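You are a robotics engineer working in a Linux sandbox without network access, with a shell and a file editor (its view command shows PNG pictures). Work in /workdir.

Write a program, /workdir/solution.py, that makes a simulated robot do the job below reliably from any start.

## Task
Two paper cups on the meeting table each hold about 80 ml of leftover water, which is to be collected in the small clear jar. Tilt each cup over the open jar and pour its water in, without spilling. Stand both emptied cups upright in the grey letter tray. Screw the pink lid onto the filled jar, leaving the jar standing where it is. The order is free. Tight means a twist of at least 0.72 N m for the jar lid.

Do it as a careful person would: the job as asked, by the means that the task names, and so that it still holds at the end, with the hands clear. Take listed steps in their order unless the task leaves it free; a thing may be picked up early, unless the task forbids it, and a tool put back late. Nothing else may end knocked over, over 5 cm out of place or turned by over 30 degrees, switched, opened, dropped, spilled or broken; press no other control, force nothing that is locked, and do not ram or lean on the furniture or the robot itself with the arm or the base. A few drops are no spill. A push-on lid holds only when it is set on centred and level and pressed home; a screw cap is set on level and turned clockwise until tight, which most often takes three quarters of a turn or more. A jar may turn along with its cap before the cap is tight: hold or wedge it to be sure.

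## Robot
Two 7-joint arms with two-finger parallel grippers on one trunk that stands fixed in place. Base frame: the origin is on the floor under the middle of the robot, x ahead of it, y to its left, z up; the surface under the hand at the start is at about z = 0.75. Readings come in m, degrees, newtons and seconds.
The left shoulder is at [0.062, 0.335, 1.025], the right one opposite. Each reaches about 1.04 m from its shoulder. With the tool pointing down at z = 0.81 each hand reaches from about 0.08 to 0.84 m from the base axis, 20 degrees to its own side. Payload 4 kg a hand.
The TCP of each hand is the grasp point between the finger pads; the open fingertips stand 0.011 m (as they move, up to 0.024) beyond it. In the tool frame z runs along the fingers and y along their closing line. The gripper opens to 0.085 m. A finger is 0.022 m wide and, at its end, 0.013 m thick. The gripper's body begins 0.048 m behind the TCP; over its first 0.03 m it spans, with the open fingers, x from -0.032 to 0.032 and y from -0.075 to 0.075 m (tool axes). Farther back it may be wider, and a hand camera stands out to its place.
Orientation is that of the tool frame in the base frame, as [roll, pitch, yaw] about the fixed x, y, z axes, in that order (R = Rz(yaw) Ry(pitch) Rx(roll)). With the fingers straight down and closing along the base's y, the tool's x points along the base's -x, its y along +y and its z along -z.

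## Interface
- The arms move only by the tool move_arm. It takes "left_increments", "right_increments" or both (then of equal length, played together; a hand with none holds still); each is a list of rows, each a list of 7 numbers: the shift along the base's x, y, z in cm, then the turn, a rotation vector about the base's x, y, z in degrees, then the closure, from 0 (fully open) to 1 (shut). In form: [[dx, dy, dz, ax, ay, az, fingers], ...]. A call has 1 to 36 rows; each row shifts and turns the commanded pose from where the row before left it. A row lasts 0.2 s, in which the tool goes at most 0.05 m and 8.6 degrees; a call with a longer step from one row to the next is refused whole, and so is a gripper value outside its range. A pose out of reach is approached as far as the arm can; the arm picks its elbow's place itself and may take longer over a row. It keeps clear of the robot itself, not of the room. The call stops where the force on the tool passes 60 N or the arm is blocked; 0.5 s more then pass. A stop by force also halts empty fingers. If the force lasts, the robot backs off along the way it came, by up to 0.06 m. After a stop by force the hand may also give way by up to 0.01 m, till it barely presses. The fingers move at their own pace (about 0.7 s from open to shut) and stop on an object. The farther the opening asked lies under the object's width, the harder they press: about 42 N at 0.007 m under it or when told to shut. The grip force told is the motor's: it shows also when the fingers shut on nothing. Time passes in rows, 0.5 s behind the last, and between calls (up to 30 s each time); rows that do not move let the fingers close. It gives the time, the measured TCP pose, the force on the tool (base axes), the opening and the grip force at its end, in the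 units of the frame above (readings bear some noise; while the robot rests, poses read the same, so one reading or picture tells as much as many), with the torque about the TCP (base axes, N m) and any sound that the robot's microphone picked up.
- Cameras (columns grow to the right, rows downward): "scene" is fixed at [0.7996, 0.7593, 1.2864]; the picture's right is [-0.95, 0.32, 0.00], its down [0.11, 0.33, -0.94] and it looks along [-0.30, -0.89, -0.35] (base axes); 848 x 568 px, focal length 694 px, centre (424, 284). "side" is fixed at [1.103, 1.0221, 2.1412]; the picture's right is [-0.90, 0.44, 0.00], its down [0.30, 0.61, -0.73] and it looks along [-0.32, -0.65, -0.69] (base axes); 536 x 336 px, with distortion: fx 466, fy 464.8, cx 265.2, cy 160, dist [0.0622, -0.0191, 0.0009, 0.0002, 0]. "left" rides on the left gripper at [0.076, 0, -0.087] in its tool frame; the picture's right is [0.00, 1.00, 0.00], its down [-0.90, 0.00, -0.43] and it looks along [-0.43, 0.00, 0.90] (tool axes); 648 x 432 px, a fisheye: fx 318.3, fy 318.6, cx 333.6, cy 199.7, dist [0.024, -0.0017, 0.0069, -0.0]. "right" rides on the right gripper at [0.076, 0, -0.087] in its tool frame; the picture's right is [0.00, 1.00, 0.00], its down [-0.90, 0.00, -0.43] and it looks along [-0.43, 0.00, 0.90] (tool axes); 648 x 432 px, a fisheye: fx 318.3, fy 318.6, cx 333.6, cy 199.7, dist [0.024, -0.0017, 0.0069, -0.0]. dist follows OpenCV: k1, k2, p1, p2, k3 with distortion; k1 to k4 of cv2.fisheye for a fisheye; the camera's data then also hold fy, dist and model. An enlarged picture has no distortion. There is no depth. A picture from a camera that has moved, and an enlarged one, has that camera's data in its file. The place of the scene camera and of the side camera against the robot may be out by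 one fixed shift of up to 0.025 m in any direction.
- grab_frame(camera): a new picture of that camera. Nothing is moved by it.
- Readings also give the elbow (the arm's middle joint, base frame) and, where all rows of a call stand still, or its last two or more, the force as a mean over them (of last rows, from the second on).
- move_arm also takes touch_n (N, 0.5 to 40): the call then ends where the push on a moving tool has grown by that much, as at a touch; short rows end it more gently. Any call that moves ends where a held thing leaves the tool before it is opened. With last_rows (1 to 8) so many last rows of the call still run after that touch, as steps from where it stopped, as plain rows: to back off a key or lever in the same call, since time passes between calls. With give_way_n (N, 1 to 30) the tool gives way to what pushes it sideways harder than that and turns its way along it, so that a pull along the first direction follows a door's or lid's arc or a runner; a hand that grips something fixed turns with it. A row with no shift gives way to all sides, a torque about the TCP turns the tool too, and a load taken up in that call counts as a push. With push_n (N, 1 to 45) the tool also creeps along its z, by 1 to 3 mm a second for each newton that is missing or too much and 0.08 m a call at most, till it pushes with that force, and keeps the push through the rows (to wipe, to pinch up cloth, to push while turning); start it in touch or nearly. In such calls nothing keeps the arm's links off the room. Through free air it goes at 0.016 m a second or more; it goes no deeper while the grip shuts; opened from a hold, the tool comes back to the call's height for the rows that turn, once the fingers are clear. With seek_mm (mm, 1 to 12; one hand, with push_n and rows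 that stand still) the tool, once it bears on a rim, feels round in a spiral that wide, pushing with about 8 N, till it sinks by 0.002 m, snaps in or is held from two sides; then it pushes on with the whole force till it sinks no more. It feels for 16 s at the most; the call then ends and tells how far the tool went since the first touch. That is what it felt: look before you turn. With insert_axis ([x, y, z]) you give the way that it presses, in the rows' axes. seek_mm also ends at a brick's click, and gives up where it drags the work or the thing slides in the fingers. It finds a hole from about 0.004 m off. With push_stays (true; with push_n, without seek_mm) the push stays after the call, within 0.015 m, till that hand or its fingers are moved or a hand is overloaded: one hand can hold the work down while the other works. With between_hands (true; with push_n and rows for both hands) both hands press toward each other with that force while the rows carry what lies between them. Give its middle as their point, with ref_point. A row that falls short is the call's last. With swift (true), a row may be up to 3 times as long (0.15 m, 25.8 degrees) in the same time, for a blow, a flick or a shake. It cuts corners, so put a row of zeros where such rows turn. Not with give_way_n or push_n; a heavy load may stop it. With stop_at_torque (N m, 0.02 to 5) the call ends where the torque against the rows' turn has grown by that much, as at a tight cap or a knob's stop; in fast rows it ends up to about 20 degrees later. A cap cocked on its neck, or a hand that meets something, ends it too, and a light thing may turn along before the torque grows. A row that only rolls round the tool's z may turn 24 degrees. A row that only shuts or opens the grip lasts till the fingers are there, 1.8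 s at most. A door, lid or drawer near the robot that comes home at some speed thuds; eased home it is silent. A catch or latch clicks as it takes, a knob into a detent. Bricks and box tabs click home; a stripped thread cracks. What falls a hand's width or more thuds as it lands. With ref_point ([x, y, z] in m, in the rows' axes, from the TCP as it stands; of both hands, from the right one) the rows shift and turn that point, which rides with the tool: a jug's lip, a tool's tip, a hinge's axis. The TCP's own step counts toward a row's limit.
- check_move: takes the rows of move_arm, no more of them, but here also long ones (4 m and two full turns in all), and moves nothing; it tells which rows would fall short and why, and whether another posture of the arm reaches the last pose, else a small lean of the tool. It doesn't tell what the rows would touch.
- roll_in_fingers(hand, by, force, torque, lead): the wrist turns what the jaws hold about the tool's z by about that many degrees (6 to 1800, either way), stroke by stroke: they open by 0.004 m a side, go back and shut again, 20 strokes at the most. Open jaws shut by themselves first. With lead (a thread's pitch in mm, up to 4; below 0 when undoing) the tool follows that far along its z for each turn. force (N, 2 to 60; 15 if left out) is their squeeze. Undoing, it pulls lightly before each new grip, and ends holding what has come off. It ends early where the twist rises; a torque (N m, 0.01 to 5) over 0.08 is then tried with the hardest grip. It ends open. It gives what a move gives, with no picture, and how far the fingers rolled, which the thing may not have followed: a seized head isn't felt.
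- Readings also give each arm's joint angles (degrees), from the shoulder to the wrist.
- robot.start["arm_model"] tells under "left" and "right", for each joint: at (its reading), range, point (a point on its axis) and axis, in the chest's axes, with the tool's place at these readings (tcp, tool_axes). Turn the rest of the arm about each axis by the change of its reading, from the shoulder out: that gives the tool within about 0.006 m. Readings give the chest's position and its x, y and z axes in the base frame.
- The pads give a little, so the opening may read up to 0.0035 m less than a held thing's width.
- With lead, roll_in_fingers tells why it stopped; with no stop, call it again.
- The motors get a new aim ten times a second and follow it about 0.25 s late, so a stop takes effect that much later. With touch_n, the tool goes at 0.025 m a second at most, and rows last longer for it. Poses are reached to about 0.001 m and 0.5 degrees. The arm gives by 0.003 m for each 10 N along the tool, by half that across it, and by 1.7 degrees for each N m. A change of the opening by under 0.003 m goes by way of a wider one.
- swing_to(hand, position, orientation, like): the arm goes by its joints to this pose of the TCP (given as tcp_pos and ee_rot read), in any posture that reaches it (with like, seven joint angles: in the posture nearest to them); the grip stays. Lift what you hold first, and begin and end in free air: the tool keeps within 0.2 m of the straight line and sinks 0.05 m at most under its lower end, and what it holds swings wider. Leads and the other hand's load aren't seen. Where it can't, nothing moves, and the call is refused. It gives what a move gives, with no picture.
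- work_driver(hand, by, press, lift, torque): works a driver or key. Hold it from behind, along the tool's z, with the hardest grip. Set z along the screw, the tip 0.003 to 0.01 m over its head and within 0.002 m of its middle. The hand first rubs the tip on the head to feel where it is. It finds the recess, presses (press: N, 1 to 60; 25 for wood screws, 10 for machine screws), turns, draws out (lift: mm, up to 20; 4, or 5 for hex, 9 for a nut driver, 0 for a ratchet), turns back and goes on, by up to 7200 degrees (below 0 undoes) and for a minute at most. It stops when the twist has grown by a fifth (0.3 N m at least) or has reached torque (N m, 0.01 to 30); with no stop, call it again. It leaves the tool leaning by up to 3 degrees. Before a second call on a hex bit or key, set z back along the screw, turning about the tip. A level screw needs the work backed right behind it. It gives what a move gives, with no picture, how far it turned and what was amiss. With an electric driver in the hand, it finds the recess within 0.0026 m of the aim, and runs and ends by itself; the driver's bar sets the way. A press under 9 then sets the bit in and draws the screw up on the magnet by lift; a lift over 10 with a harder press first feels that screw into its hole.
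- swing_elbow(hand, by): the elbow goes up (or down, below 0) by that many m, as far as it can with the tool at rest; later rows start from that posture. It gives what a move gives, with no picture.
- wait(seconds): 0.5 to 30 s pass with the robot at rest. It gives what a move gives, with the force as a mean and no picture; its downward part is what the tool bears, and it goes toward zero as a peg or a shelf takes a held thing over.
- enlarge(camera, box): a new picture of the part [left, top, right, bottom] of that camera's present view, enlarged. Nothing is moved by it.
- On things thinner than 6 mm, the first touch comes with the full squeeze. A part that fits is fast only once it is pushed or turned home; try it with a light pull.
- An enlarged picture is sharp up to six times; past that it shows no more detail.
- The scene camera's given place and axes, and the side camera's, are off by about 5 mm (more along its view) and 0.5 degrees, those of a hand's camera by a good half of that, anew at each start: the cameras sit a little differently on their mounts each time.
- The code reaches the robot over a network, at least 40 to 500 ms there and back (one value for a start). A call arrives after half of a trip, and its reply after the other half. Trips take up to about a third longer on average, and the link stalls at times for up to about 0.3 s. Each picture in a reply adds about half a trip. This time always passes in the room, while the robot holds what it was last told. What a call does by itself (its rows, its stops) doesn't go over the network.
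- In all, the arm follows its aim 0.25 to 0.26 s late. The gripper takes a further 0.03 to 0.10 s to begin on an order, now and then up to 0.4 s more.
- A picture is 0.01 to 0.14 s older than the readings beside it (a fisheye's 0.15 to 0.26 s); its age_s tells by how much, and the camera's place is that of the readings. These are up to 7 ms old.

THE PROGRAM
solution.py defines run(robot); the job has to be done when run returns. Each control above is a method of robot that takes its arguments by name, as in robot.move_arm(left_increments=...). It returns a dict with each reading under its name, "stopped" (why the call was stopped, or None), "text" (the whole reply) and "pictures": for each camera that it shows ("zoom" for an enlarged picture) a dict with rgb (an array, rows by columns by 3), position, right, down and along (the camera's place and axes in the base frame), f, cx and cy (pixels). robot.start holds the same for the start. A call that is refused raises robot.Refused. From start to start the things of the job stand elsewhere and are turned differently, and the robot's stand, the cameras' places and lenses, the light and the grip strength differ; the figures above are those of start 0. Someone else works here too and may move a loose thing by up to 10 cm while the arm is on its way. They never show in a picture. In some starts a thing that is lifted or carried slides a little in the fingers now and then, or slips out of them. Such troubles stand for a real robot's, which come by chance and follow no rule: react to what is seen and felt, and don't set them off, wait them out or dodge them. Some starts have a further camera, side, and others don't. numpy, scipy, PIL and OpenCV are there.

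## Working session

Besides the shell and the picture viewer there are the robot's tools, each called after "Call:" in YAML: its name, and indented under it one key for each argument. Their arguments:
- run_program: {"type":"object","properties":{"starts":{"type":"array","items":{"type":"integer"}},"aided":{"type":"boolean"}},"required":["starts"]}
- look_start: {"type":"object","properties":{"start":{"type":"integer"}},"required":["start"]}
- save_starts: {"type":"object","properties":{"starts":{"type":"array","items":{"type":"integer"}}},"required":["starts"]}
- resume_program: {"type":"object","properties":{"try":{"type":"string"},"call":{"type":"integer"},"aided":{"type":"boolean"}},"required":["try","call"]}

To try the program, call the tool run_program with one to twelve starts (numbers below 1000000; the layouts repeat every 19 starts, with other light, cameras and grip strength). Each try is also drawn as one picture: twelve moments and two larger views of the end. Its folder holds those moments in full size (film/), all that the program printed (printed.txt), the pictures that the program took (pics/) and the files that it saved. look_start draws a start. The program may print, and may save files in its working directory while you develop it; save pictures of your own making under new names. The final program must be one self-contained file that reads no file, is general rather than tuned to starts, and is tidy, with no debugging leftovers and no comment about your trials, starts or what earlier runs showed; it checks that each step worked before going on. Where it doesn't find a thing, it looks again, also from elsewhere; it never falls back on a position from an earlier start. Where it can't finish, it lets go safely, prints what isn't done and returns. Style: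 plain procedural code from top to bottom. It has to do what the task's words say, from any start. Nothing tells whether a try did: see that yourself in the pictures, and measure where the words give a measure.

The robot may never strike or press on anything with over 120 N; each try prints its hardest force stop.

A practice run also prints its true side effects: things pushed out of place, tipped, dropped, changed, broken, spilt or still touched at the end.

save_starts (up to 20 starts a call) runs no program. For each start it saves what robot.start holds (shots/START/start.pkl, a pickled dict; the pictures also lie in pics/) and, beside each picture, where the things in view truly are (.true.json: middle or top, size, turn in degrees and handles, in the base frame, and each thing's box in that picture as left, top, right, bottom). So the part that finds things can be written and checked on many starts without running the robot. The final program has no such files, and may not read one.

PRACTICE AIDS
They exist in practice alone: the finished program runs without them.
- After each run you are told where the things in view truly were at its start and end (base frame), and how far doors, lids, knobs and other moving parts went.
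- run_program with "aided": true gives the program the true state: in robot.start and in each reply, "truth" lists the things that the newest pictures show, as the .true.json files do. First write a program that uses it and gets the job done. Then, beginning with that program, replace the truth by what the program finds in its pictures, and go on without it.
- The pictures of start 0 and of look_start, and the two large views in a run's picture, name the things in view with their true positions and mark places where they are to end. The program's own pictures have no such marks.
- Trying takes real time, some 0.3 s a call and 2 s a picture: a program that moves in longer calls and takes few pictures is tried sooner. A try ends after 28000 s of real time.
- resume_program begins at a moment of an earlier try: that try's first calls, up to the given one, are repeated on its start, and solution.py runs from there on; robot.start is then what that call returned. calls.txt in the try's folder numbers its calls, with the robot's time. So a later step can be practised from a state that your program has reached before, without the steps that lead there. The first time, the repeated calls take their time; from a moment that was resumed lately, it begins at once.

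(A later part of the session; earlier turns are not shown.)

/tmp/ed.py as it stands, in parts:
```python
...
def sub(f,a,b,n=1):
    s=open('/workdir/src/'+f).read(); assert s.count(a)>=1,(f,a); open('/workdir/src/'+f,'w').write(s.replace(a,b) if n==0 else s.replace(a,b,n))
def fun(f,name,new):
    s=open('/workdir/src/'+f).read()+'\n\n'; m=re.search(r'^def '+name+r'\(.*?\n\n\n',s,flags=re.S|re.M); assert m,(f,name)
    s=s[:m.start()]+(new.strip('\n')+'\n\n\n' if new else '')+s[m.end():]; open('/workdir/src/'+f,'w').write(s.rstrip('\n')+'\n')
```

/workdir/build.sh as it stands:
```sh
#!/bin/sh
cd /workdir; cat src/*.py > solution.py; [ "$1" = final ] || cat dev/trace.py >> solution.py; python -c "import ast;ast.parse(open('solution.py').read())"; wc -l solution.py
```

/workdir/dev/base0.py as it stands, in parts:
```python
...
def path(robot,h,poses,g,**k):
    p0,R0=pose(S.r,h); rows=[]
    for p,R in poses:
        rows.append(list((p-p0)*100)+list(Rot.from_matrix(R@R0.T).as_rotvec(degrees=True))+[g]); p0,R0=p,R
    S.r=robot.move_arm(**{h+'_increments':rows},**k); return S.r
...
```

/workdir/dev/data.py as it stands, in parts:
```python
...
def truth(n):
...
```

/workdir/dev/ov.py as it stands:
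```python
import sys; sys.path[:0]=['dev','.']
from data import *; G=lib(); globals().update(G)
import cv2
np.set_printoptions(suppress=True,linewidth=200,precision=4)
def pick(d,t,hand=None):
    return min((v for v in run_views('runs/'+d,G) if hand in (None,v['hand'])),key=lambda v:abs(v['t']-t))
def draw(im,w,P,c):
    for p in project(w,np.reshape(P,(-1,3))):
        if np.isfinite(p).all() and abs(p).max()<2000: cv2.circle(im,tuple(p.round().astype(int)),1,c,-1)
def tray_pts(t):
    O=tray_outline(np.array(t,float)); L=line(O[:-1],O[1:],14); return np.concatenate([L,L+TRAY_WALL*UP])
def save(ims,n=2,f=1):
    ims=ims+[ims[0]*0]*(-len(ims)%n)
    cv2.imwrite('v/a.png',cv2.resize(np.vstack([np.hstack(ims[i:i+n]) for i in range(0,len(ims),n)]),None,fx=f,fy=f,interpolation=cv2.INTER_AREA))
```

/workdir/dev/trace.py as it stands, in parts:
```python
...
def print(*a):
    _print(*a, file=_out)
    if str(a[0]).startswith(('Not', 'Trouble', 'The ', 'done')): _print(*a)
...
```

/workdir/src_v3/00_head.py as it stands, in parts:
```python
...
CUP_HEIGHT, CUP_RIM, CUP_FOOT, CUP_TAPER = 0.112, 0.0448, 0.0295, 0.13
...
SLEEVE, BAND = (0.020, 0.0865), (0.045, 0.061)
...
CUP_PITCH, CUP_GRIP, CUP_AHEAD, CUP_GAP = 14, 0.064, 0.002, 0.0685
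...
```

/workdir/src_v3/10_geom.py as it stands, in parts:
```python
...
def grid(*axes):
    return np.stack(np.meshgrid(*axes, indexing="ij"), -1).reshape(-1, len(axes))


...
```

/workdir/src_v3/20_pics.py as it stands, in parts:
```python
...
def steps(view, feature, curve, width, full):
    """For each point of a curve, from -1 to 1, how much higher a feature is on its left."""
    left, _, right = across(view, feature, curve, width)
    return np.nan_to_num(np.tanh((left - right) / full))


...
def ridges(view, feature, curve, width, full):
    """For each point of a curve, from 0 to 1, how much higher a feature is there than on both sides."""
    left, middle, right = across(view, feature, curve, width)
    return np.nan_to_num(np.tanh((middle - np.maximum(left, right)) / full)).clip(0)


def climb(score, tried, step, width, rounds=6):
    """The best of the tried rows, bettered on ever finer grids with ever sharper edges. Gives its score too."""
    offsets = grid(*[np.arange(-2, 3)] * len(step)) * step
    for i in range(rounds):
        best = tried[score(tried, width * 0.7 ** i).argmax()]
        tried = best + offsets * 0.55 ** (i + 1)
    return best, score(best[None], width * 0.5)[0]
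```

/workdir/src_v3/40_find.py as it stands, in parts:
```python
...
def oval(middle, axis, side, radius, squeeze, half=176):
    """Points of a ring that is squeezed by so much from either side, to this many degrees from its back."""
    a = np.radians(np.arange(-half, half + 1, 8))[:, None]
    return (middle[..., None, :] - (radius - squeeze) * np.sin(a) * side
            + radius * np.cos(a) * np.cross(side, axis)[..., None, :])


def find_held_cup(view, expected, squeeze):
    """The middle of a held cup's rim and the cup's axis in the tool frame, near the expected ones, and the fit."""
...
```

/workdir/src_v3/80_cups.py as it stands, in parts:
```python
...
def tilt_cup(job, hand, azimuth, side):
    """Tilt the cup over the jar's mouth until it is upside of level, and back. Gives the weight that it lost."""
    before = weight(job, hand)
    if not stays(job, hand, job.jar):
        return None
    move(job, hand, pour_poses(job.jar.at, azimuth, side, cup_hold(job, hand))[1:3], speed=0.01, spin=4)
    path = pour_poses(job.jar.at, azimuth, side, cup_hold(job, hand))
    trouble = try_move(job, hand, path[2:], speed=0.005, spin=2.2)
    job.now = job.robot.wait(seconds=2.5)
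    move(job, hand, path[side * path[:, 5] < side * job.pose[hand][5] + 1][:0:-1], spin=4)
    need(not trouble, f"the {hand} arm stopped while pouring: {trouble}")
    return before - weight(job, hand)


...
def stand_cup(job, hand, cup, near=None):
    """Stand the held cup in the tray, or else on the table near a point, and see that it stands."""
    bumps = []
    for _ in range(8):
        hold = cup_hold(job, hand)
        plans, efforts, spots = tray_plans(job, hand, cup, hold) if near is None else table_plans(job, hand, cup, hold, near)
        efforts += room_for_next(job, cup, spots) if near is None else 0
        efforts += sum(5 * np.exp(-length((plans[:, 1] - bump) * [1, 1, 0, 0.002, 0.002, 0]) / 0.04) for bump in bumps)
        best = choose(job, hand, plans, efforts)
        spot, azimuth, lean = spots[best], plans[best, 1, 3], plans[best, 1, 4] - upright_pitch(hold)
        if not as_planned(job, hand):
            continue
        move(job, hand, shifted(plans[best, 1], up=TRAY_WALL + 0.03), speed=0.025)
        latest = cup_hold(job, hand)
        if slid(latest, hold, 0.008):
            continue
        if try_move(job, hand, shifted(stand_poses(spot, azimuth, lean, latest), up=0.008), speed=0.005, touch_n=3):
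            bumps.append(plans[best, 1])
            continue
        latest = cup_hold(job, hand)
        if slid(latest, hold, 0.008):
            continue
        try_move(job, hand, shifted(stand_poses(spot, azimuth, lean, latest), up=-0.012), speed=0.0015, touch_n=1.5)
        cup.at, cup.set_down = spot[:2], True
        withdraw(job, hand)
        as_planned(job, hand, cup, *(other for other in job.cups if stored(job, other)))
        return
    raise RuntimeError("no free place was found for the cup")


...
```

View /workdir/v/a.png

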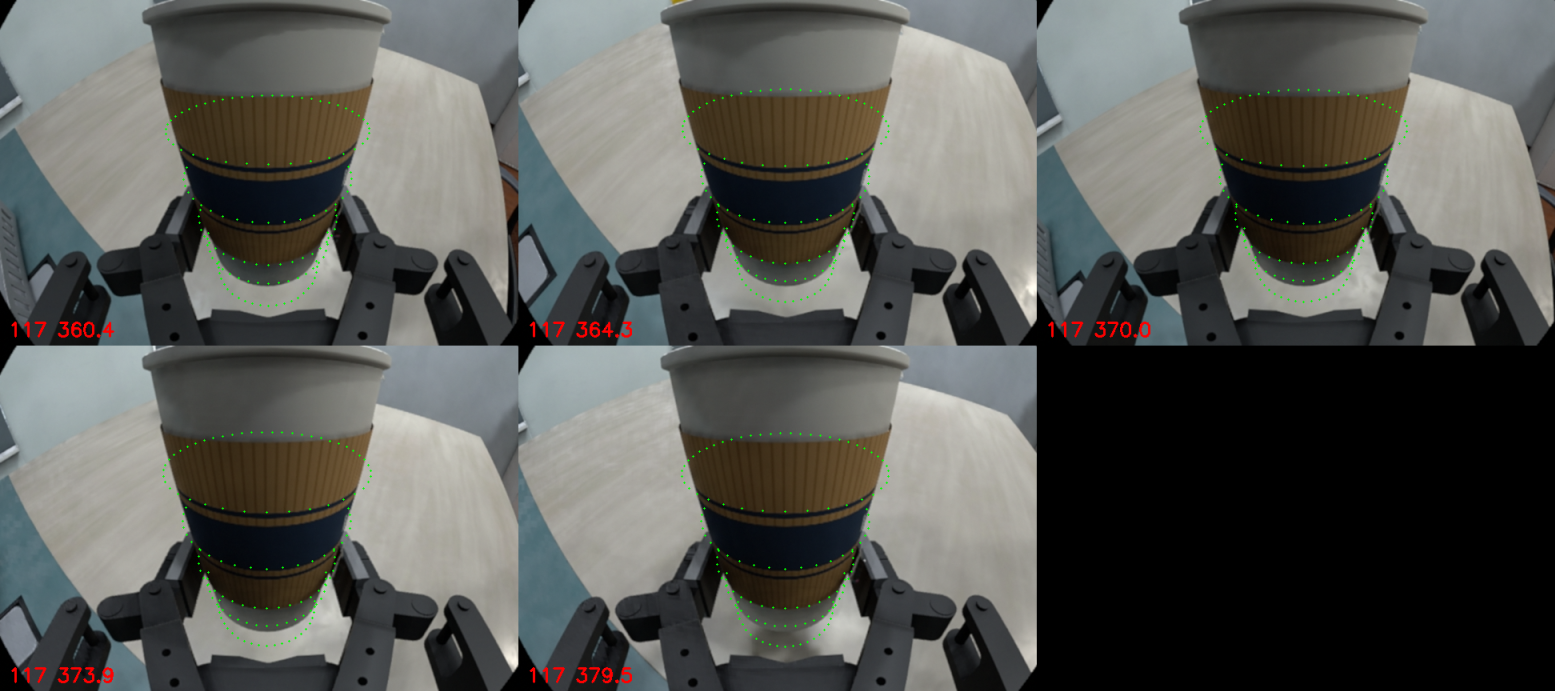

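```bash
cd /workdir && cat dev/ed.py && python - <<'E'
import sys; sys.path[:0]=['dev']
from ed import *
fun('40_find.py','find_held_cup','''def find_held_cup(view, expected, squeeze):
    """The middle of a held cup's rim and the cup's axis in the tool frame, near the expected ones, and the fit."""
    side, upright = view["axes"][:, 1], view["axes"] @ expected[1]
    ahead, pinch = np.cross(upright, side), view["tcp"] + view["axes"] @ expected[0] - (CUP_HEIGHT - CUP_GRIP) * upright
    heights = np.array([SLEEVE[1], BAND[1], BAND[0], SLEEVE[0]])[:, None]

    def placed(rows):
        axis = upright * np.cos(np.radians(rows[:, 3:])) + ahead * np.sin(np.radians(rows[:, 3:]))
        return pinch + rows[:, :2] @ [ahead, side] + (CUP_HEIGHT - CUP_GRIP + rows[:, 2:3]) * axis, axis

    def score(rows, width):
        middle, axis = placed(rows)
        rim = oval(middle - 0.0015 * axis, axis, side, CUP_RIM, squeeze)
        girths = oval(middle[:, None] - (CUP_HEIGHT - heights) * axis[:, None], axis[:, None], side,
                      CUP_FOOT + CUP_TAPER * heights[:, None], squeeze, 64)
        return (0.6 * ridges(view, "rough", rim, width + 0.0035, 0.4).mean(1) - np.abs(rows) @ [3, 0, 0, 0.001]
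                + steps(view, "tan", girths, width, 0.08).mean(2) @ [0.26, -0.12, 0.12, -0.1])

    near = grid(np.linspace(-0.006, 0.018, 9), [0], np.linspace(-0.04, 0.05, 46), np.linspace(-20, 28, 13))
    best, fit = climb(score, near, [0.003, 0.001, 0.002, 3], 0.002)
    middle, axis = placed(best[None])
    return np.concatenate([middle - view["tcp"], axis]) @ view["axes"], fit
''')
E
python dev/t20.py runs/018_start117 runs/018_start113 runs/018_start112 | cut -c1-170
```

```text
import re
def sub(f,a,b,n=1):
    s=open('/workdir/src/'+f).read(); assert s.count(a)>=1,(f,a); open('/workdir/src/'+f,'w').write(s.replace(a,b) if n==0 else s.replace(a,b,n))
def fun(f,name,new):
    s=open('/workdir/src/'+f).read()+'\n\n'; m=re.search(r'^def '+name+r'\(.*?\n\n\n',s,flags=re.S|re.M); assert m,(f,name)
    s=s[:m.start()]+(new.strip('\n')+'\n\n\n' if new else '')+s[m.end():]; open('/workdir/src/'+f,'w').write(s.rstrip('\n')+'\n')
018_start117 200.5 2.7 old [23.9 -0.3 34.8  6. ] 0.45 new [30.5  0.  28.1  1. ] 0.79
018_start117 251.7 2.3 old [28.  -1.9 28.8  0.3] 0.36 new [30.6  0.  28.   1. ] 0.77
018_start117 257.3 3.0 old [23.7 -0.1 34.7  5.9] 0.44 new [30.6 -0.1 27.9  0.7] 0.8
018_start117 276.0 2.7 old [28.1 -2.3 28.2  0.1] 0.39 new [30.7  0.1 27.7  0.6] 0.8
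018_start117 302.6 2.6 old [23.7 -0.4 34.8  5.9] 0.45 new [30.4  0.1 28.2  1. ] 0.79
018_start117 348.5 2.9 old [23.8 -0.2 34.7  5.7] 0.44 new [30.4 -0.  28.2  1. ] 0.79
018_start117 360.4 1.8 old [ 29.   -0.7 -11.    0.8] 0.14 new [32.5 -0.3 32.6  0.9] 0.55
018_start117 364.3 2.4 old [27.6  0.  -8.3  3.2] 0.16 new [33.4  0.1 31.4 -0.2] 0.53
018_start117 370.0 2.2 old [27.7  0.1 -8.3  3.2] 0.15 new [32.1  0.  32.9  1. ] 0.55
018_start117 373.9 2.7 old [26.7  0.2 -7.   4.2] 0.17 new [31.5  0.2 33.   0.9] 0.56
018_start117 379.5 2.6 old [27.2  0.2 -7.4  3.8] 0.16 new [31.5  0.2 33.2  1. ] 0.55
runs/018_start117 41 median diff [0.5 0.  0.  0. ] fit 0.52..0.81 0.23 s
runs/018_start113 19 median diff [ 0.   0.   0.  -0.1] fit 0.53..0.85 0.28 s
runs/018_start112 16 median diff [ 0.  -0.1  0.   0. ] fit 0.63..0.74 0.34 s
```

View /workdir/v/a.png

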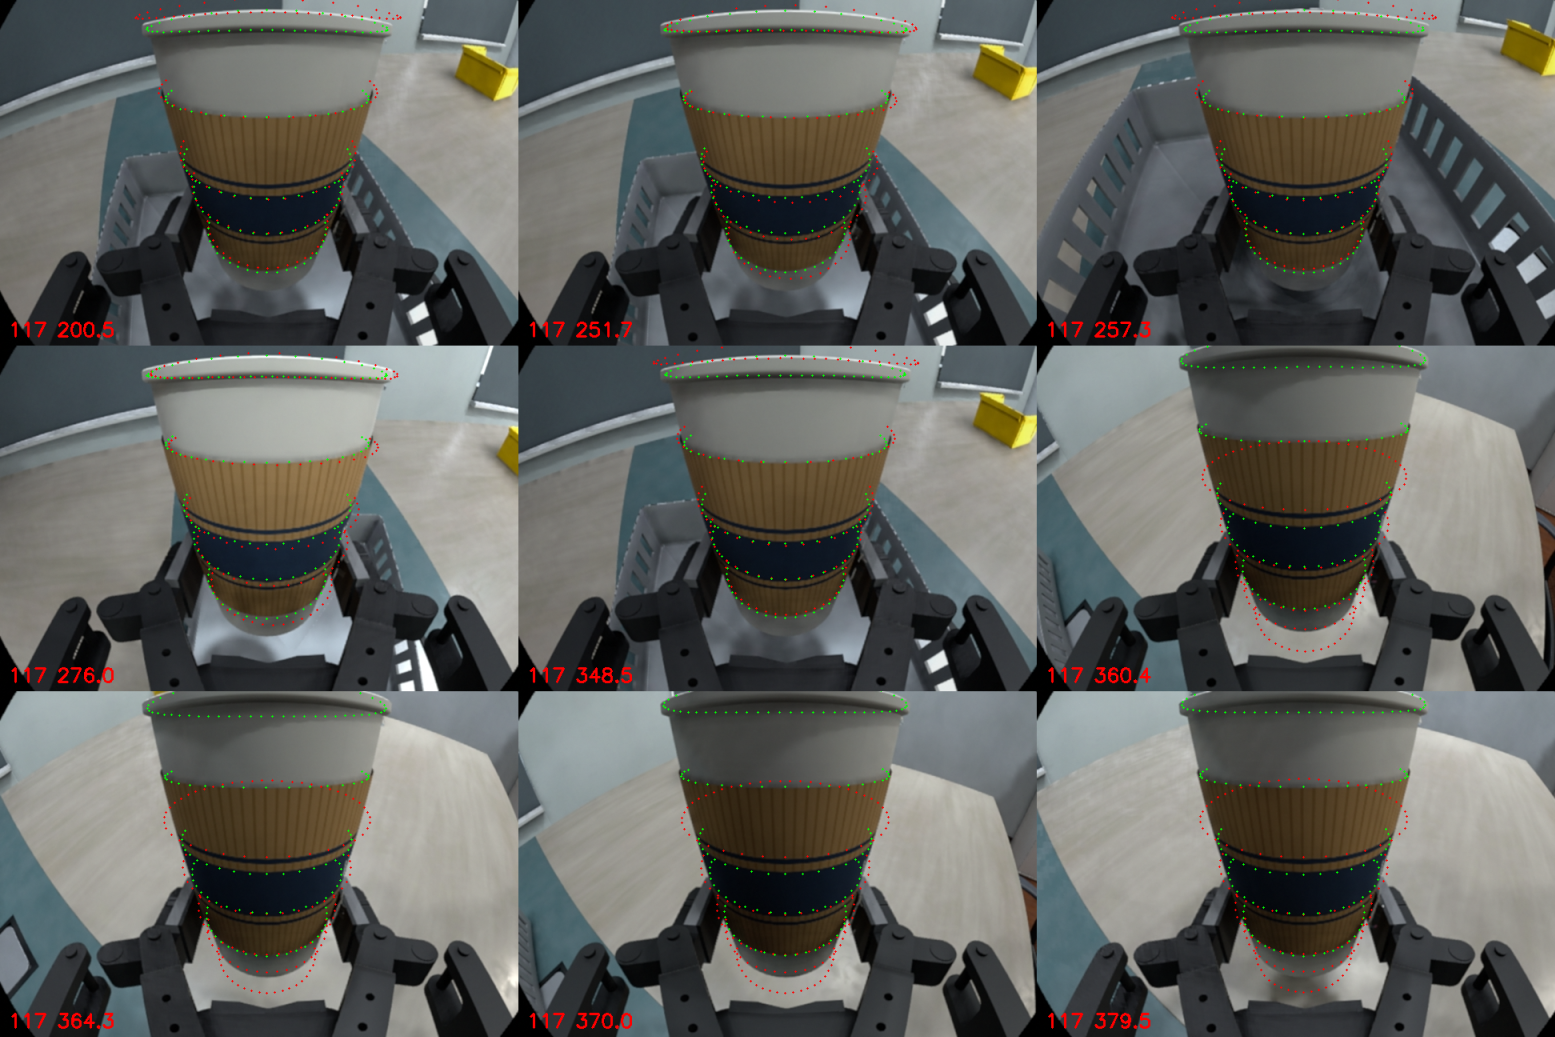

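```bash
cd /workdir && python dev/t20.py runs/018_start11[45689] runs/018_start12* | cut -c1-170; grep hold runs/018_start113/trace.txt | cut -c1-100; awk '{print $1,$2,$3,$(NF-2),$(NF-1)}' runs/018_start113/moves.txt | sed -n 18,60p | tr '\n' ';'
```

```text
runs/018_start114 16 median diff [ 0.   0.   0.  -0.1] fit 0.62..0.77 0.21 s
runs/018_start115 16 median diff [0. 0. 0. 0.] fit 0.53..0.71 0.25 s
runs/018_start116 16 median diff [ 0.   0.   0.1 -0.1] fit 0.49..0.68 0.41 s
runs/018_start118 16 median diff [0. 0. 0. 0.] fit 0.55..0.66 0.40 s
runs/018_start119 16 median diff [ 0.    0.   -0.05  0.  ] fit 0.57..0.72 0.23 s
runs/018_start120 16 median diff [0. 0. 0. 0.] fit 0.52..0.75 0.24 s
runs/018_start121 20 median diff [0. 0. 0. 0.] fit 0.54..0.71 0.23 s
runs/018_start122 16 median diff [0. 0. 0. 0.] fit 0.56..0.68 0.35 s
runs/018_start123 16 median diff [ 0.   0.   0.  -0.1] fit 0.53..0.69 0.34 s
91.0 hold right [ 1.2  0.4 -1.2] lean 12.9 fit 0.53 grip 0.0702 4.8
91.0 hold right [ 1.2  0.4 -1. ] lean 12.9 fit 0.54 grip 0.0702 4.8
115.4 hold right [ 1.3  0.1 -1.2] lean 12.5 fit 0.6 grip 0.0703 5.0
117.9 hold right [ 1.2 -0.  -1.2] lean 12.7 fit 0.67 grip 0.0703 4.9
138.5 hold right [ 1.3 -0.2 -1.2] lean 12.3 fit 0.66 grip 0.0703 5.3
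160.8 hold right [ 1.   0.  -0.8] lean 13.0 fit 0.72 grip 0.0703 5.7
165.9 hold right [ 1.4 -0.  -1.5] lean 12.9 fit 0.7 grip 0.0703 4.6
210.8 hold left [ 3.2 -0.1 -1.9] lean 13.1 fit 0.77 grip 0.0698 4.1
210.8 hold left [ 3.3 -0.1 -1.9] lean 13.2 fit 0.78 grip 0.0698 4.1
229.2 hold left [ 6.9  0.2 -1. ] lean 9.9 fit 0.75 grip 0.0695 4.5
231.9 hold left [ 7.2  0.3 -1.3] lean 10.1 fit 0.71 grip 0.07 4.0
252.5 hold left [ 7.  -0.2 -1.4] lean 10.2 fit 0.79 grip 0.07 4.2
270.9 hold left [13.6  0.2  8.6] lean 6.3 fit 0.8 grip 0.0667 4.3
270.9 hold left [13.6  0.2  8.6] lean 6.5 fit 0.81 grip 0.0667 4.3
280.8 hold left [13.7  0.2  8.4] lean 6.3 fit 0.8 grip 0.0667 4.2
285.9 hold left [14.9  0.1 12.7] lean 6.1 fit 0.75 grip 0.0664 3.2
326.7 lid hold [ -0.2   0.5 -22.7] None
359.4 lid hold [ -0.4   0.4 -23.2] None
84.3 right 8 0.0851 0.1;87.2 right 10 0.0851 0.1;89.2 right 3 0.0702 5.6;91.0 right 6 0.0702 4.8;94.2 right 8 0.0702 5.1;96.9 right 0 0.0702 5.6;99.4 right 0 0.0702 5.1;102.2 right 0 0.0702 5.2;105.0 right 0 0.0702 5.2;107.5 right 0 0.0702 5.0;110.3 right 11 0.0703 5.7;112.8 right 6 0.0703 5.6;117.9 right 7 0.0703 4.9;125.0 right 31 0.0703 4.4;133.2 right 23 0.0703 5.2;138.5 right 11 0.0703 5.3;152.2 right 0 0.0703 4.6;154.1 right 0 0.0703 5.0;157.5 right 0 0.0703 4.9;160.8 right 5 0.0703 5.7;165.9 right 20 0.0703 4.6;168.8 right 15 the tool;170.3 right 3 0.0854 0.0;173.5 right 13 0.0854 0.0;175.7 right 8 0.0854 0.1;183.0 right 0 0.0854 0.2;186.0 right 0 0.0854 0.1;194.3 left 0 0.0852 0.1;197.3 left 0 0.0852 0.0;200.8 left 0 0.0852 0.1;204.8 left 8 0.0852 0.1;207.7 left 10 0.0852 0.0;209.1 left 3 0.0698 4.8;210.8 left 6 0.0698 4.1;214.0 left 8 0.0698 3.7;216.9 left 0 0.0695 4.4;218.8 left 0 0.0695 4.0;220.6 left 0 0.0695 4.7;223.4 left 11 0.0695 4.6;226.7 left 6 0.0695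 4.2;231.9 left 7 0.07 4.0;238.9 left 30 0.07 4.3;247.2 left 23 0.07 4.3;
```

```bash
cd /workdir && python - <<'E'
import sys; sys.path[:0]=['dev']
from ed import *
sub('80_cups.py','latest), up=-0.012), speed=0.0015','latest), up=-0.035), speed=0.0015')
sub('80_cups.py','until it is upside of level, and back.','until it is past level, and back.')
E
./build.sh; cat > dev/moved.py <<'E'
import sys,re,numpy as np
sys.path[:0]=['dev']
from data import truth
for d in sys.argv[1:]:
    n=int(d.split('start')[1]); T=truth(n); s=open(d+'/trace.txt').read()
    f=re.search(r'^found (.*)',s,flags=re.M)[1]
    out=[]
    for name,v in re.findall(r"\('(\w+)', array\(\[([^\]]*)\]",f):
        p=np.array([float(x) for x in v.split(',')])[:2]
        t=T['cups'] if name=='cup' else T[name][None,:2]
        out.append('%s %.0f'%(name,1e3*np.linalg.norm(t-p,axis=1).min()))
    print(n,*out)
E
python dev/moved.py runs/018* runs/016* 2>&1 | tail -24
```

```text
1327 solution.py
112 jar 1 cup 3 cup 5 tray 7 lid 2
113 jar 3 cup 1 cup 0 tray 4 lid 1
114 jar 2 cup 3 cup 4 tray 16 lid 3
115 jar 2 cup 2 cup 0 tray 18 lid 2
116 jar 2 cup 9 cup 7 tray 13 lid 4
117 jar 2 cup 16 cup 5 tray 16 lid 2
118 jar 2 cup 1 cup 8 tray 8 lid 3
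119 jar 3 cup 4 cup 6 tray 4 lid 4
120 jar 1 cup 4 cup 0 tray 4 lid 1
121 jar 2 cup 1 cup 1 tray 3 lid 1
122 jar 2 cup 2 cup 10 tray 6 lid 4
123 jar 4 cup 3 cup 2 tray 5 lid 2
100 jar 3 cup 3 cup 1 tray 7 lid 1
101 jar 2 cup 5 cup 2 tray 4 lid 2
102 jar 5 cup 3 cup 2 tray 1 lid 4
103 jar 2 cup 4 cup 7 tray 15 lid 4
104 jar 3 cup 2 cup 2 tray 7 lid 1
105 jar 0 cup 2 cup 1 tray 1 lid 0
106 jar 3 cup 4 cup 4 tray 14 lid 3
107 jar 1 cup 1 cup 3 tray 2 lid 1
108 jar 6 cup 3 cup 1 tray 16 lid 4
109 jar 2 cup 7 cup 3 tray 12 lid 2
110 jar 2 cup 2 cup 1 tray 11 lid 2
111 jar 2 cup 3 cup 1 tray 2 lid 2
```

Call:
run_program:
  starts: [124,125,126,127,128,129,130,131,132,133,134,135]

```text
start 124: the program ran to its end; ended at 519 s after 223 calls; force stops 0; side effects: none; picture: runs/019_start124/film.png
truly, at the start (base frame, m): paper cup middle [0.619, 0.263, 0.806], turned 141.0 degrees; plastic jar middle [0.619, -0.099, 0.796], turned 0.0 degrees; letter tray top [0.855, -0.271, 0.754], turned -109.0 degrees; paper cup middle [0.558, -0.457, 0.806], turned 162.0 degrees; permanent marker middle [0.615, 0.563, 0.759], turned 77.0 degrees; marker cap middle [0.621, 0.617, 0.759], turned 77.0 degrees; ballpoint pen middle [0.693, 0.581, 0.755], turned -164.0 degrees; jar lid middle [0.42, -0.15, 0.757], turned -90.0 degrees; ballpoint pen middle [0.771, 0.595, 0.755], turned 169.0 degrees
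truly, at the end (base frame, m): paper cup middle [0.869, -0.244, 0.81], turned -176.0 degrees; plastic jar middle [0.617, -0.099, 0.796], turned 1.0 degrees; letter tray top [0.855, -0.271, 0.754], turned -109.0 degrees; paper cup middle [0.752, -0.288, 0.81], turned -166.0 degrees
truly, parts that move: cable box lid turns from 0 (shut) to 105 (open) degrees: -0 at the start, -0 to -0 on the way, -0 at the end
Trouble: the cup has slid in the fingers
The job is done.
done 519.0

start 125: the program ran to its end; ended at 566 s after 254 calls; force stops 0; side effects: none; picture: runs/019_start125/film.png
truly, at the start (base frame, m): paper cup middle [0.675, 0.185, 0.806], turned 55.0 degrees; plastic jar middle [0.65, -0.176, 0.796], turned -91.0 degrees; letter tray top [1.034, 0.148, 0.754], turned 69.0 degrees; paper cup middle [0.787, -0.311, 0.806], turned 137.0 degrees; jar lid middle [0.62, -0.05, 0.757], turned -90.0 degrees
truly, at the end (base frame, m): paper cup middle [0.966, 0.23, 0.81], turned 87.0 degrees; plastic jar middle [0.65, -0.176, 0.796], turned -91.0 degrees; letter tray top [1.034, 0.148, 0.754], turned 69.0 degrees; paper cup middle [0.943, 0.116, 0.81], turned 141.0 degrees
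truly, parts that move: cable box lid turns from 0 (shut) to 105 (open) degrees: -0 at the start, -0 to -0 on the way, -0 at the end
Trouble: the cup has slid in the fingers
Trouble: the cup has slipped from the fingers
The job is done.
done 565.5

start 126: the program ran to its end; ended at 563 s after 243 calls; force stops 0; side effects: none; picture: runs/019_start126/film.png
truly, at the start (base frame, m): paper cup middle [0.747, 0.293, 0.806], turned 41.0 degrees; plastic jar middle [0.674, 0.0, 0.796], turned -156.0 degrees; letter tray top [0.985, -0.072, 0.754], turned -107.0 degrees; paper cup middle [0.774, -0.319, 0.806], turned -36.0 degrees; jar lid middle [0.57, -0.1, 0.757], turned -90.0 degrees
truly, at the end (base frame, m): paper cup middle [0.988, -0.06, 0.81], turned 56.0 degrees; plastic jar middle [0.673, 0.002, 0.796], turned -171.0 degrees; letter tray top [0.985, -0.072, 0.754], turned -107.0 degrees; paper cup middle [0.883, -0.07, 0.81], turned -37.0 degrees
truly, parts that move: cable box lid turns from 0 (shut) to 105 (open) degrees: -0 at the start, -0 to -0 on the way, -0 at the end; white pen button slides from 0 (shut) to 5 (open) mm: -0 at the start, -0 to -0 on the way, -0 at the end
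Trouble: the cup has slipped from the fingers
Trouble: the cup has slid in the fingers
Trouble: the cup has slipped from the fingers
The job is done.
done 562.6

start 127: the program ran to its end; ended at 453 s after 189 calls; force stops 0; side effects: none; picture: runs/019_start127/film.png
truly, at the start (base frame, m): paper cup middle [0.605, 0.272, 0.806], turned -143.0 degrees; plastic jar middle [0.763, 0.092, 0.796], turned 32.0 degrees; letter tray top [0.912, -0.177, 0.754], turned 78.0 degrees; paper cup middle [0.789, -0.401, 0.806], turned 98.0 degrees; jar lid middle [0.62, -0.05, 0.757], turned -90.0 degrees
truly, at the end (base frame, m): paper cup middle [1.005, -0.186, 0.81], turned 165.0 degrees; plastic jar middle [0.76, 0.091, 0.796], turned 27.0 degrees; letter tray top [0.912, -0.177, 0.754], turned 78.0 degrees; paper cup middle [0.875, -0.139, 0.81], turned 123.0 degrees
truly, parts that move: cable box lid turns from 0 (shut) to 105 (open) degrees: -0 at the start, -0 to -0 on the way, -0 at the end
The job is done.
done 453.4

start 128: the program ran to its end; ended at 548 s after 247 calls; force stops 0; side effects: none; picture: runs/019_start128/film.png
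truly, at the start (base frame, m): paper cup middle [0.684, 0.421, 0.806], turned 45.0 degrees; plastic jar middle [0.782, -0.081, 0.796], turned -163.0 degrees; letter tray top [0.972, 0.029, 0.754], turned -179.0 degrees; paper cup middle [0.615, -0.402, 0.806], turned -34.0 degrees; jar lid middle [0.62, -0.05, 0.757], turned -90.0 degrees
truly, at the end (base frame, m): paper cup middle [1.003, 0.129, 0.81], turned -19.0 degrees; plastic jar middle [0.782, -0.084, 0.796], turned -165.0 degrees; letter tray top [0.972, 0.029, 0.754], turned -179.0 degrees; paper cup middle [0.984, -0.006, 0.81], turned 8.0 degrees
truly, parts that move: cable box lid turns from 0 (shut) to 105 (open) degrees: -0 at the start, -0 to -0 on the way, -0 at the end; side chair seat turns from 0 (shut) to 360 (open) degrees: -0 at the start, -0 to -0 on the way, -0 at the end
Trouble: the lid has slipped from the fingers
The job is done.
done 547.5

start 129: the program ran to its end; ended at 502 s after 217 calls; force stops 0; side effects: none; picture: runs/019_start129/film.png
truly, at the start (base frame, m): paper cup middle [0.262, 0.533, 0.806], turned -123.0 degrees; plastic jar middle [0.543, 0.362, 0.796], turned -60.0 degrees; letter tray top [0.585, 0.866, 0.754], turned -162.0 degrees; paper cup middle [0.81, 0.326, 0.806], turned -16.0 degrees; jar lid middle [0.438, 0.438, 0.757], turned -45.0 degrees
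truly, at the end (base frame, m): paper cup middle [0.62, 0.859, 0.81], turned 179.0 degrees; plastic jar middle [0.541, 0.363, 0.796], turned -60.0 degrees; letter tray top [0.585, 0.866, 0.754], turned -162.0 degrees; paper cup middle [0.578, 0.99, 0.81], turned 32.0 degrees; jar lid middle [0.541, 0.363, 0.839], turned -162.0 degrees
truly, parts that move: cable box lid turns from 0 (shut) to 105 (open) degrees: -0 at the start, -0 to -0 on the way, -0 at the end; white pen button slides from 0 (shut) to 5 (open) mm: -0 at the start, -0 to -0 on the way, -0 at the end
The job is done.
done 502.0

start 130: the program ran to its end; ended at 464 s after 200 calls; force stops 0; side effects: none; picture: runs/019_start130/film.png
truly, at the start (base frame, m): paper cup middle [0.378, 0.82, 0.806], turned -28.0 degrees; plastic jar middle [0.512, 0.324, 0.796], turned -26.0 degrees; letter tray top [0.611, 0.583, 0.754], turned 51.0 degrees; paper cup middle [0.835, 0.329, 0.806], turned 91.0 degrees; jar lid middle [0.438, 0.439, 0.757], turned -45.0 degrees
truly, at the end (base frame, m): paper cup middle [0.572, 0.649, 0.81], turned -35.0 degrees; plastic jar middle [0.512, 0.324, 0.796], turned -38.0 degrees; letter tray top [0.611, 0.583, 0.754], turned 51.0 degrees; paper cup middle [0.713, 0.542, 0.81], turned 49.0 degrees; jar lid middle [0.512, 0.324, 0.839], turned -179.0 degrees
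truly, parts that move: cable box lid turns from 0 (shut) to 105 (open) degrees: -0 at the start, -0 to -0 on the way, -0 at the end
The job is done.
done 463.8

start 131: the program ran to its end; ended at 804 s after 423 calls; force stops 0; side effects: cup tipped; cup was dropped, not set down; picture: runs/019_start131/film.png
truly, at the start (base frame, m): paper cup middle [0.35, 0.214, 0.806], turned -73.0 degrees; plastic jar middle [0.522, -0.273, 0.796], turned -8.0 degrees; letter tray top [0.976, -0.093, 0.754], turned -145.0 degrees; paper cup middle [0.468, -0.391, 0.806], turned -110.0 degrees; jar lid middle [0.42, -0.15, 0.757], turned -90.0 degrees
truly, at the end (base frame, m): paper cup middle [0.369, -0.532, 0.786], turned 168.0 degrees; plastic jar middle [0.522, -0.272, 0.796], turned -5.0 degrees; letter tray top [0.976, -0.093, 0.754], turned -145.0 degrees; paper cup middle [0.938, -0.027, 0.81], turned -117.0 degrees; jar lid middle [0.522, -0.272, 0.839], turned 144.0 degrees
truly, parts that move: cable box lid turns from 0 (shut) to 105 (open) degrees: -0 at the start, -0 to -0 on the way, -0 at the end
Trouble: the cup is nowhere to be seen
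Trouble: the cup is nowhere to be seen
Trouble: the cup is nowhere to be seen
Trouble: the cup is nowhere to be seen
Trouble: the cup is nowhere to be seen
Trouble: the cup is nowhere to be seen
Not done: a cup doesn't stand in the tray
done 804.3

start 132: the program ran to its end; ended at 462 s after 193 calls; force stops 0; side effects: none; picture: runs/019_start132/film.png
truly, at the start (base frame, m): paper cup middle [0.384, 0.012, 0.806], turned 64.0 degrees; plastic jar middle [0.503, 0.018, 0.796], turned 93.0 degrees; letter tray top [0.834, 0.028, 0.754], turned 114.0 degrees; paper cup middle [0.591, -0.41, 0.806], turned -60.0 degrees; jar lid middle [0.42, -0.15, 0.757], turned -90.0 degrees
truly, at the end (base frame, m): paper cup middle [0.912, 0.077, 0.81], turned -1.0 degrees; plastic jar middle [0.502, 0.019, 0.796], turned 92.0 degrees; letter tray top [0.834, 0.028, 0.754], turned 114.0 degrees; paper cup middle [0.805, -0.017, 0.81], turned -34.0 degrees
truly, parts that move: cable box lid turns from 0 (shut) to 105 (open) degrees: -0 at the start, -0 to -0 on the way, -0 at the end
The job is done.
done 461.9

start 133: the program ran to its end; ended at 419 s after 191 calls; force stops 0; side effects: none; picture: runs/019_start133/film.png
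truly, at the start (base frame, m): paper cup middle [0.311, 0.008, 0.806], turned 15.0 degrees; plastic jar middle [0.496, 0.013, 0.796], turned 171.0 degrees; letter tray top [0.865, -0.218, 0.754], turned 168.0 degrees; paper cup middle [0.407, -0.276, 0.806], turned -12.0 degrees; jar lid middle [0.32, -0.15, 0.757], turned -90.0 degrees
truly, at the end (base frame, m): paper cup middle [0.889, -0.14, 0.81], turned 90.0 degrees; plastic jar middle [0.497, 0.011, 0.796], turned 160.0 degrees; letter tray top [0.865, -0.218, 0.754], turned 168.0 degrees; paper cup middle [0.879, -0.292, 0.81], turned -85.0 degrees
truly, parts that move: cable box lid turns from 0 (shut) to 105 (open) degrees: -0 at the start, -0 to -0 on the way, -0 at the end
The job is done.
done 419.2

start 134: the program ran to its end; ended at 423 s after 190 calls; force stops 0; side effects: none; picture: runs/019_start134/film.png
truly, at the start (base frame, m): paper cup middle [0.669, 0.31, 0.806], turned -21.0 degrees; plastic jar middle [0.695, 0.09, 0.796], turned 178.0 degrees; letter tray top [0.983, 0.031, 0.754], turned 105.0 degrees; paper cup middle [0.631, -0.433, 0.806], turned 147.0 degrees; jar lid middle [0.57, -0.1, 0.757], turned -90.0 degrees
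truly, at the end (base frame, m): paper cup middle [1.018, -0.014, 0.81], turned -34.0 degrees; plastic jar middle [0.695, 0.091, 0.796], turned 178.0 degrees; letter tray top [0.983, 0.031, 0.754], turned 105.0 degrees; paper cup middle [0.919, 0.041, 0.81], turned 176.0 degrees
truly, parts that move: cable box lid turns from 0 (shut) to 105 (open) degrees: -0 at the start, -0 to -0 on the way, -0 at the end; red pen button slides from 0 (shut) to 5 (open) mm: -0 at the start, -0 to -0 on the way, -0 at the end
The job is done.
done 423.0

start 135: the program ran to its end; ended at 475 s after 222 calls; force stops 0; side effects: none; picture: runs/019_start135/film.png
truly, at the start (base frame, m): paper cup middle [0.601, 0.062, 0.806], turned 145.0 degrees; plastic jar middle [0.416, -0.281, 0.796], turned -103.0 degrees; letter tray top [0.961, -0.074, 0.754], turned -35.0 degrees; paper cup middle [0.575, -0.418, 0.806], turned -75.0 degrees; jar lid middle [0.42, -0.15, 0.757], turned -90.0 degrees
truly, at the end (base frame, m): paper cup middle [0.928, -0.143, 0.81], turned -164.0 degrees; plastic jar middle [0.416, -0.28, 0.796], turned -106.0 degrees; letter tray top [0.961, -0.074, 0.754], turned -35.0 degrees; paper cup middle [1.004, -0.028, 0.81], turned -95.0 degrees; jar lid middle [0.416, -0.28, 0.839], turned 123.0 degrees
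truly, parts that move: cable box lid turns from 0 (shut) to 105 (open) degrees: -0 at the start, -0 to -0 on the way, -0 at the end
Trouble: the right arm stopped: stopped in row 1 (right hand): the held thing left the tool; the commanded pose is now the measured one
The job is done.
done 475.4
```

```bash
cd /workdir && python dev/summ.py runs/019_start1* | cut -c1-230 | grep -v 'Trouble'; for s in 124 125 126 128 135; do echo "== $s"; grep -B3 -A3 Trouble runs/019_start$s/trace.txt | cut -c1-140 | grep -v as_planned; done
```

```text
019_start124 elbow 1.0162 q3567 [ 80. 145. 103. 150.] w 0.76 1.1 ahead 1..3 up -29..1 lean 10..18 fit 0.31 F 3.2..5.5 lid ['[ -1.5  -0.1 -21.9]'] seek [('267', '1.18')]
      136.7r heard: thud']
019_start125 elbow 1.0359 q3567 [ 74. 144. 103. 151.] w 0.55 0.88 ahead 1..3 up -27..-1 lean 13..15 fit 0.39 F 2.8..5.3 lid ['[ -1.2  -0.5 -24.2]'] seek [('267', '1.12')]
019_start126 elbow 1.0172 q3567 [ 41. 145. 104.  96.] w 0.43 1.1 ahead 1..9 up -27..1 lean 6..16 fit 0.38 F 3.0..5.9 lid ['[  0.    0.1 -17.4]']  [('281', '1.09')]
019_start127 elbow 1.1059 q3567 [ 39. 145. 103.  95.] w 0.98 0.89 ahead 1..6 up -3..3 lean 9..13 fit 0.60 F 3.2..4.9 lid ['[ -1.5  -0.  -24.5]'] seek [('271', '1.12')]
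019_start128 elbow 1.0648 q3567 [ 45. 145. 104.  95.] w 0.83 0.69 ahead 1..9 up -2..6 lean 9..13 fit 0.55 F 2.7..5.0 lid ['[ -0.3  -0.2 -24.7]'] seek [('265', '1.07')]
         MOVED cup [ 0.979 -0.005] [ 0.996 -0.003]
019_start129 elbow 1.0718 q3567 [ 70. 152. 103. 148.] w 0.64 0.91 ahead 1..2 up -1..0 lean 13..13 fit 0.55 F 4.2..5.7 lid ['[ -2.5  -0.  -24.4]'] seek [('267', '1.07')]
019_start130 elbow 1.0873 q3567 [ 76. 152. 104. 149.] w 0.87 0.74 ahead 2..3 up -3..-1 lean 12..13 fit 0.49 F 4.9..6.0 lid ['[ -1.6   0.6 -23.3]']  [('282', '1.19')]
019_start131 elbow 1.1011 q3567 [ 72. 165. 104. 150.] w 0.9 0.78 ahead 2..5 up -28..4 lean 9..13 fit 0.29 F 3.5..6.0 lid ['[ -1.7  -0.5 -22.9]'] seek [('267', '1.17')]
      287.3r heard: thud']
      Not done: a cup doesn't stand in the tray
019_start132 elbow 1.1281 q3567 [ 65. 145. 104. 150.] w 0.7 0.9 ahead 2..3 up -12..-1 lean 12..13 fit 0.44 F 4.4..5.7 lid ['[ -0.8   0.5 -22.1]']  [('266', '1.11')]
019_start133 elbow 1.0989 q3567 [ 68. 153. 103. 148.] w 0.91 0.92 ahead 1..4 up -2..5 lean 12..13 fit 0.56 F 2.6..4.7 lid ['[  0.    0.4 -10.4]']  [('277', '1.05')]
019_start134 elbow 1.0349 q3567 [ 64. 145. 104. 112.] w 0.44 0.58 ahead 1..7 up -3..-0 lean 12..13 fit 0.55 F 3.1..5.4 lid ['[ -0.4   0.7 -22.3]'] seek [('267', '1.11')]
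019_start135 elbow 1.0081 q3567 [ 85. 145. 104. 150.] w 0.71 0.8 ahead 0..7 up -23..2 lean 2..14 fit 0.11 F 3.4..6.6 lid ['[  0.2  -0.7 -20.8]']  [('272', '1.19')]
== 124
85.2 plan right [ 0.62  0.26  0.81 41.01 14.    0.  ] effort 0.2 best 0.2
100.9 hold right [  2.5  -0.1 -25.8] lean 10.2 fit 0.34 grip 0.0761 4.2
Trouble: the cup has slid in the fingers
104.2 hold right [  1.2   0.  -28.2] lean 15.7 fit 0.35 grip 0.0765 3.8
110.3 plan right [ 0.57  0.2   0.97 48.96 15.65  0.  ] effort 0.2 best 0.2
== 125
88.9 plan right [ 0.79 -0.31  0.81 32.16 14.    0.  ] effort 0.5 best 0.5
103.8 hold right [  2.9  -0.2 -22.4] lean 13.5 fit 0.53 grip 0.0737 5.0
Trouble: the cup has slid in the fingers
107.5 hold right [  3.3   0.1 -22.8] lean 13.3 fit 0.52 grip 0.0737 4.6
113.6 plan right [ 0.72 -0.35  0.97 32.14 13.32  0.  ] effort 0.4 best 0.4
--
147.0 plan right [ 0.79 -0.31  0.81 32.01 14.    0.  ] effort 0.5 best 0.5
Trouble: the cup has slipped from the fingers
167.5 hold right [  1.7   0.1 -26.4] lean 15.2 fit 0.43 grip 0.0759 3.4
173.6 plan right [ 0.72 -0.35  0.97 32.17 15.17  0.  ] effort 0.4 best 0.4
== 126
tray True [  0.9829  -0.0698 253.1187]
85.4 plan right [ 0.75  0.3   0.81 42.59 14.    0.  ] effort 0.3 best 0.3
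Trouble: the cup has slipped from the fingers
105.8 hold right [  1.1  -0.1 -25.2] lean 12.6 fit 0.4 grip 0.073 4.4
112.7 plan right [ 0.68  0.25  0.97 36.79 12.63  0.  ] effort 0.2 best 0.2
--
273.2 plan right [ 0.77 -0.32  0.81 31.6  14.    0.  ] effort 0.5 best 0.5
286.1 hold right [  1.8   0.1 -19. ] lean 13.8 fit 0.39 grip 0.0701 5.9
Trouble: the cup has slid in the fingers
Trouble: the cup has slipped from the fingers
search cup [ 0.774 -0.313] 0.67
306.5 survey done
323.0 plan left [  0.77  -0.31   0.81 -42.32  14.     0.  ] effort 0.6 best 0.6
== 128
341.6 plan left [ 0.77 -0.08  0.8  -5.96  6.    0.  ] effort 0.5 best 0.5
stroke 72 61.38683880002458 -22.61316119997542
Trouble: the lid has slipped from the fingers
search lid [ 0.801 -0.207] 0.75
399.8 survey done
414.2 plan right [ 0.8  -0.21  0.77 27.86 72.    0.  ] effort 1.0 best 1.0
== 135
273.7 hold right [  1.8  -0.1 -22.7] lean 2.3 fit 0.35 grip 0.0797 3.4
273.7 hold right [0. 0. 0.] lean 14.0 fit 0.11 grip 0.0797 3.4
277.6 STOP right stopped in row 1 (right hand): the held thing left the tool; the commanded pose is now the [ 0.944 -0.152  0.922 28.123 19.
Trouble: the right arm stopped: stopped in row 1 (right hand): the held thing left the tool; the commanded pose is now the measured one
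search cup [ 0.998 -0.116] 0.69
288.7 survey done
297.9 plan right [ 1.   -0.12  0.82 37.15 14.    0.  ] effort 3.6 best 3.6
```

```bash
cd /workdir && grep -v '^turned' runs/019_start131/trace.txt | cut -c1-150 | head -34;  awk '$1>80 && $1<190' runs/019_start131/moves.txt | cut -c1-330 | sed 's/elbow \[[^]]*\] \[[^]]*\]//' | head -40
```

```text
search jar [ 0.521 -0.27 ] 0.91
search lid [ 0.419 -0.146] 0.89
search cup [0.347 0.223] 0.69
search cup [ 0.474 -0.389] 0.55
search tray [  0.974  -0.083 215.451] 0.64
63.5 survey done
found [('jar', array([ 0.521, -0.27 ])), ('cup', array([0.347, 0.223])), ('cup', array([ 0.474, -0.389])), ('tray', array([  0.974,  -0.083, 215.451])
tray True [  0.9754  -0.091  215.698 ]
83.0 plan left [  0.47  -0.39   0.81 -30.33  14.     0.  ] effort 0.8 best 0.8
83.0 as_planned True [('cup', array([ 0.4688, -0.3905]))]
93.2 hold left [ 2.7 -0.1 -2.6] lean 12.4 fit 0.66 grip 0.0697 4.4
93.2 hold left [ 2.5 -0.  -2.5] lean 12.5 fit 0.66 grip 0.0697 4.4
103.2 plan left [  0.55  -0.26   0.91 -64.8   12.5  111.92] effort 0.1 best 0.1
106.1 as_planned True [('jar', array([ 0.5237, -0.2742]))]
111.9 hold left [ 2.2 -0.1 -2.2] lean 12.6 fit 0.59 grip 0.0697 4.7
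114.6 hold left [ 2.2 -0.  -2. ] lean 12.5 fit 0.6 grip 0.07 4.9
weight 0.9
136.4 hold left [4.4 0.7 3.3] lean 13.0 fit 0.63 grip 0.0697 3.5
153.7 plan left [  0.88   0.02   0.97 -37.    21.03   0.  ] effort 3.9 best 3.9
153.7 as_planned True []
157.1 hold left [4.2 0.6 3.7] lean 13.2 fit 0.65 grip 0.0697 3.6
162.2 hold left [3.9 0.6 3.7] lean 13.4 fit 0.59 grip 0.0697 3.5
165.0 STOP left stopped in row 8 (left hand): the force on the tool changed by as much as was asked; the c [  0.941  -0.026   0.817 -37.04   21.245   
171.7 as_planned True [('cup', array([ 0.9388, -0.0261])), ('cup', array([ 0.9388, -0.0261]))]
186.8 plan right [  0.35   0.22   0.81 104.95  14.     0.  ] effort 0.8 best 0.8
186.8 as_planned True [('cup', array([0.349 , 0.2133]))]
197.2 hold right [ 2.1 -0.   0.1] lean 12.7 fit 0.64 grip 0.0699 4.2
197.2 hold right [ 2.1 -0.   0.1] lean 12.7 fit 0.64 grip 0.0699 4.2
209.3 plan right [   0.56   -0.28    0.91   61.51   12.74 -112.08] effort 0.9 best 0.9
212.1 as_planned True [('jar', array([ 0.5211, -0.2725]))]
221.0 hold right [  2.7   1.6 -27.2] lean 11.9 fit 0.31 grip 0.0747 6.0
223.8 hold right [  3.3   1.2 -25.8] lean 9.7 fit 0.31 grip 0.0741 6.0
weight 0.78
244.6 hold right [  3.8   0.4 -25.2] lean 8.8 fit 0.31 grip 0.0741 4.8
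80.1 left 0 rows [0.6415, -0.2209, 0.9704]  F [0.1, -0.9, 0.1] 0.0851 0.1 []
83.0 left 0 rows [0.4033, -0.347, 0.9712]  F [-0.3, -0.1, 0.2] 0.0851 0.0 []
86.5 left 8 rows [0.4033, -0.3465, 0.8442]  F [-0.1, -0.3, 0.6] 0.0851 0.0 []
90.0 left 9 rows [0.4676, -0.3894, 0.814]  F [-0.5, 0.7, 0.3] 0.0851 0.1 []
91.4 left 3 rows [0.4674, -0.3898, 0.8152]  F [-0.7, -0.1, 2.0] 0.07 4.9 []
93.2 left 6 rows [0.4681, -0.3906, 0.8382]  F [0.0, 0.7, -1.4] 0.0697 4.4 []
96.3 left 8 rows [0.4681, -0.3906, 0.9686]  F [1.0, 0.1, 0.1] 0.0697 4.2 []
99.8 left 0 rows [0.5682, -0.3423, 0.9697]  F [0.4, 0.7, -0.2] 0.0697 4.2 []
103.2 left 0 rows [0.5913, -0.2407, 0.9696]  F [0.1, -0.3, -0.2] 0.0697 4.2 []
106.1 left 11 rows [0.5916, -0.2405, 0.9617]  F [0.0, 0.6, -1.4] 0.0697 5.0 []
109.3 left 6 rows [0.5938, -0.2449, 0.8866]  F [-0.1, 0.7, -0.7] 0.0697 4.9 []
114.6 left 7 rows [0.5899, -0.2485, 0.8805]  F [-1.2, -0.4, -1.0] 0.07 4.9 []
119.4 left 31 rows [0.5765, -0.2588, 0.8936]  F [0.4, -0.7, -0.1] 0.0697 3.7 ['stopped in row 19 (left hand): the held thing left the tool; the commanded pose is now the measured one']
122.8 left 14 rows [0.5539, -0.2663, 0.9127]  F [-0.1, 0.0, 0.4] 0.0697 3.9 []
131.1 left 23 rows [0.5935, -0.2448, 0.8879]  F [-0.3, -0.5, -0.1] 0.0697 3.9 []
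136.4 left 11 rows [0.5906, -0.2399, 0.9705]  F [0.6, -0.1, 0.9] 0.0697 3.5 []
149.4 left 0 rows [0.7156, -0.1907, 0.9695]  F [-0.7, 0.0, 0.1] 0.0697 3.4 []
151.1 left 0 rows [0.8331, -0.1193, 0.9694]  F [0.2, 0.0, 0.2] 0.0697 4.0 []
153.7 left 0 rows [0.9409, -0.0259, 0.9702]  F [-0.6, -0.2, -0.3] 0.0697 3.7 []
157.1 left 5 rows [0.9416, -0.0254, 0.9132]  F [0.8, 0.0, -0.8] 0.0697 3.6 []
162.2 left 20 rows [0.9408, -0.025, 0.8256]  F [0.8, 0.1, -0.7] 0.0697 3.5 []
165.0 left 31 rows [0.9406, -0.0258, 0.817]  F [-0.5, 0.0, 0.8] 0.0697 3.7 ["stopped in row 8 (left hand): the force on the tool changed by as much as was asked; the commanded pose now lies on the row's line, as far along as the tool got"]
166.3 left 3 rows [0.9406, -0.0258, 0.8169]  F [-0.1, -0.2, -0.4] 0.0853 0.0 []
169.5 left 13 rows [0.8817, 0.0199, 0.8528]  F [0.4, 0.4, -1.0] 0.0853 0.0 []
171.7 left 8 rows [0.8818, 0.0202, 0.9705]  F [0.3, 0.8, 0.0] 0.0853 0.1 []
175.2 left 0 rows [0.7102, 0.3595, 1.1008]  F [-0.3, -0.5, -0.4] 0.0853 0.1 []
177.7 left 0 rows [0.4432, 0.4609, 1.2305]  F [0.2, 0.1, -0.2] 0.0853 0.0 []
184.2 right 0 rows [0.52, -0.1752, 1.1002]  F [0.1, 0.2, 0.9] 0.085 0.1 []
186.8 right 0 rows [0.3682, 0.144, 0.9698]  F [0.0, -0.3, 0.1] 0.085 0.1 []
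```

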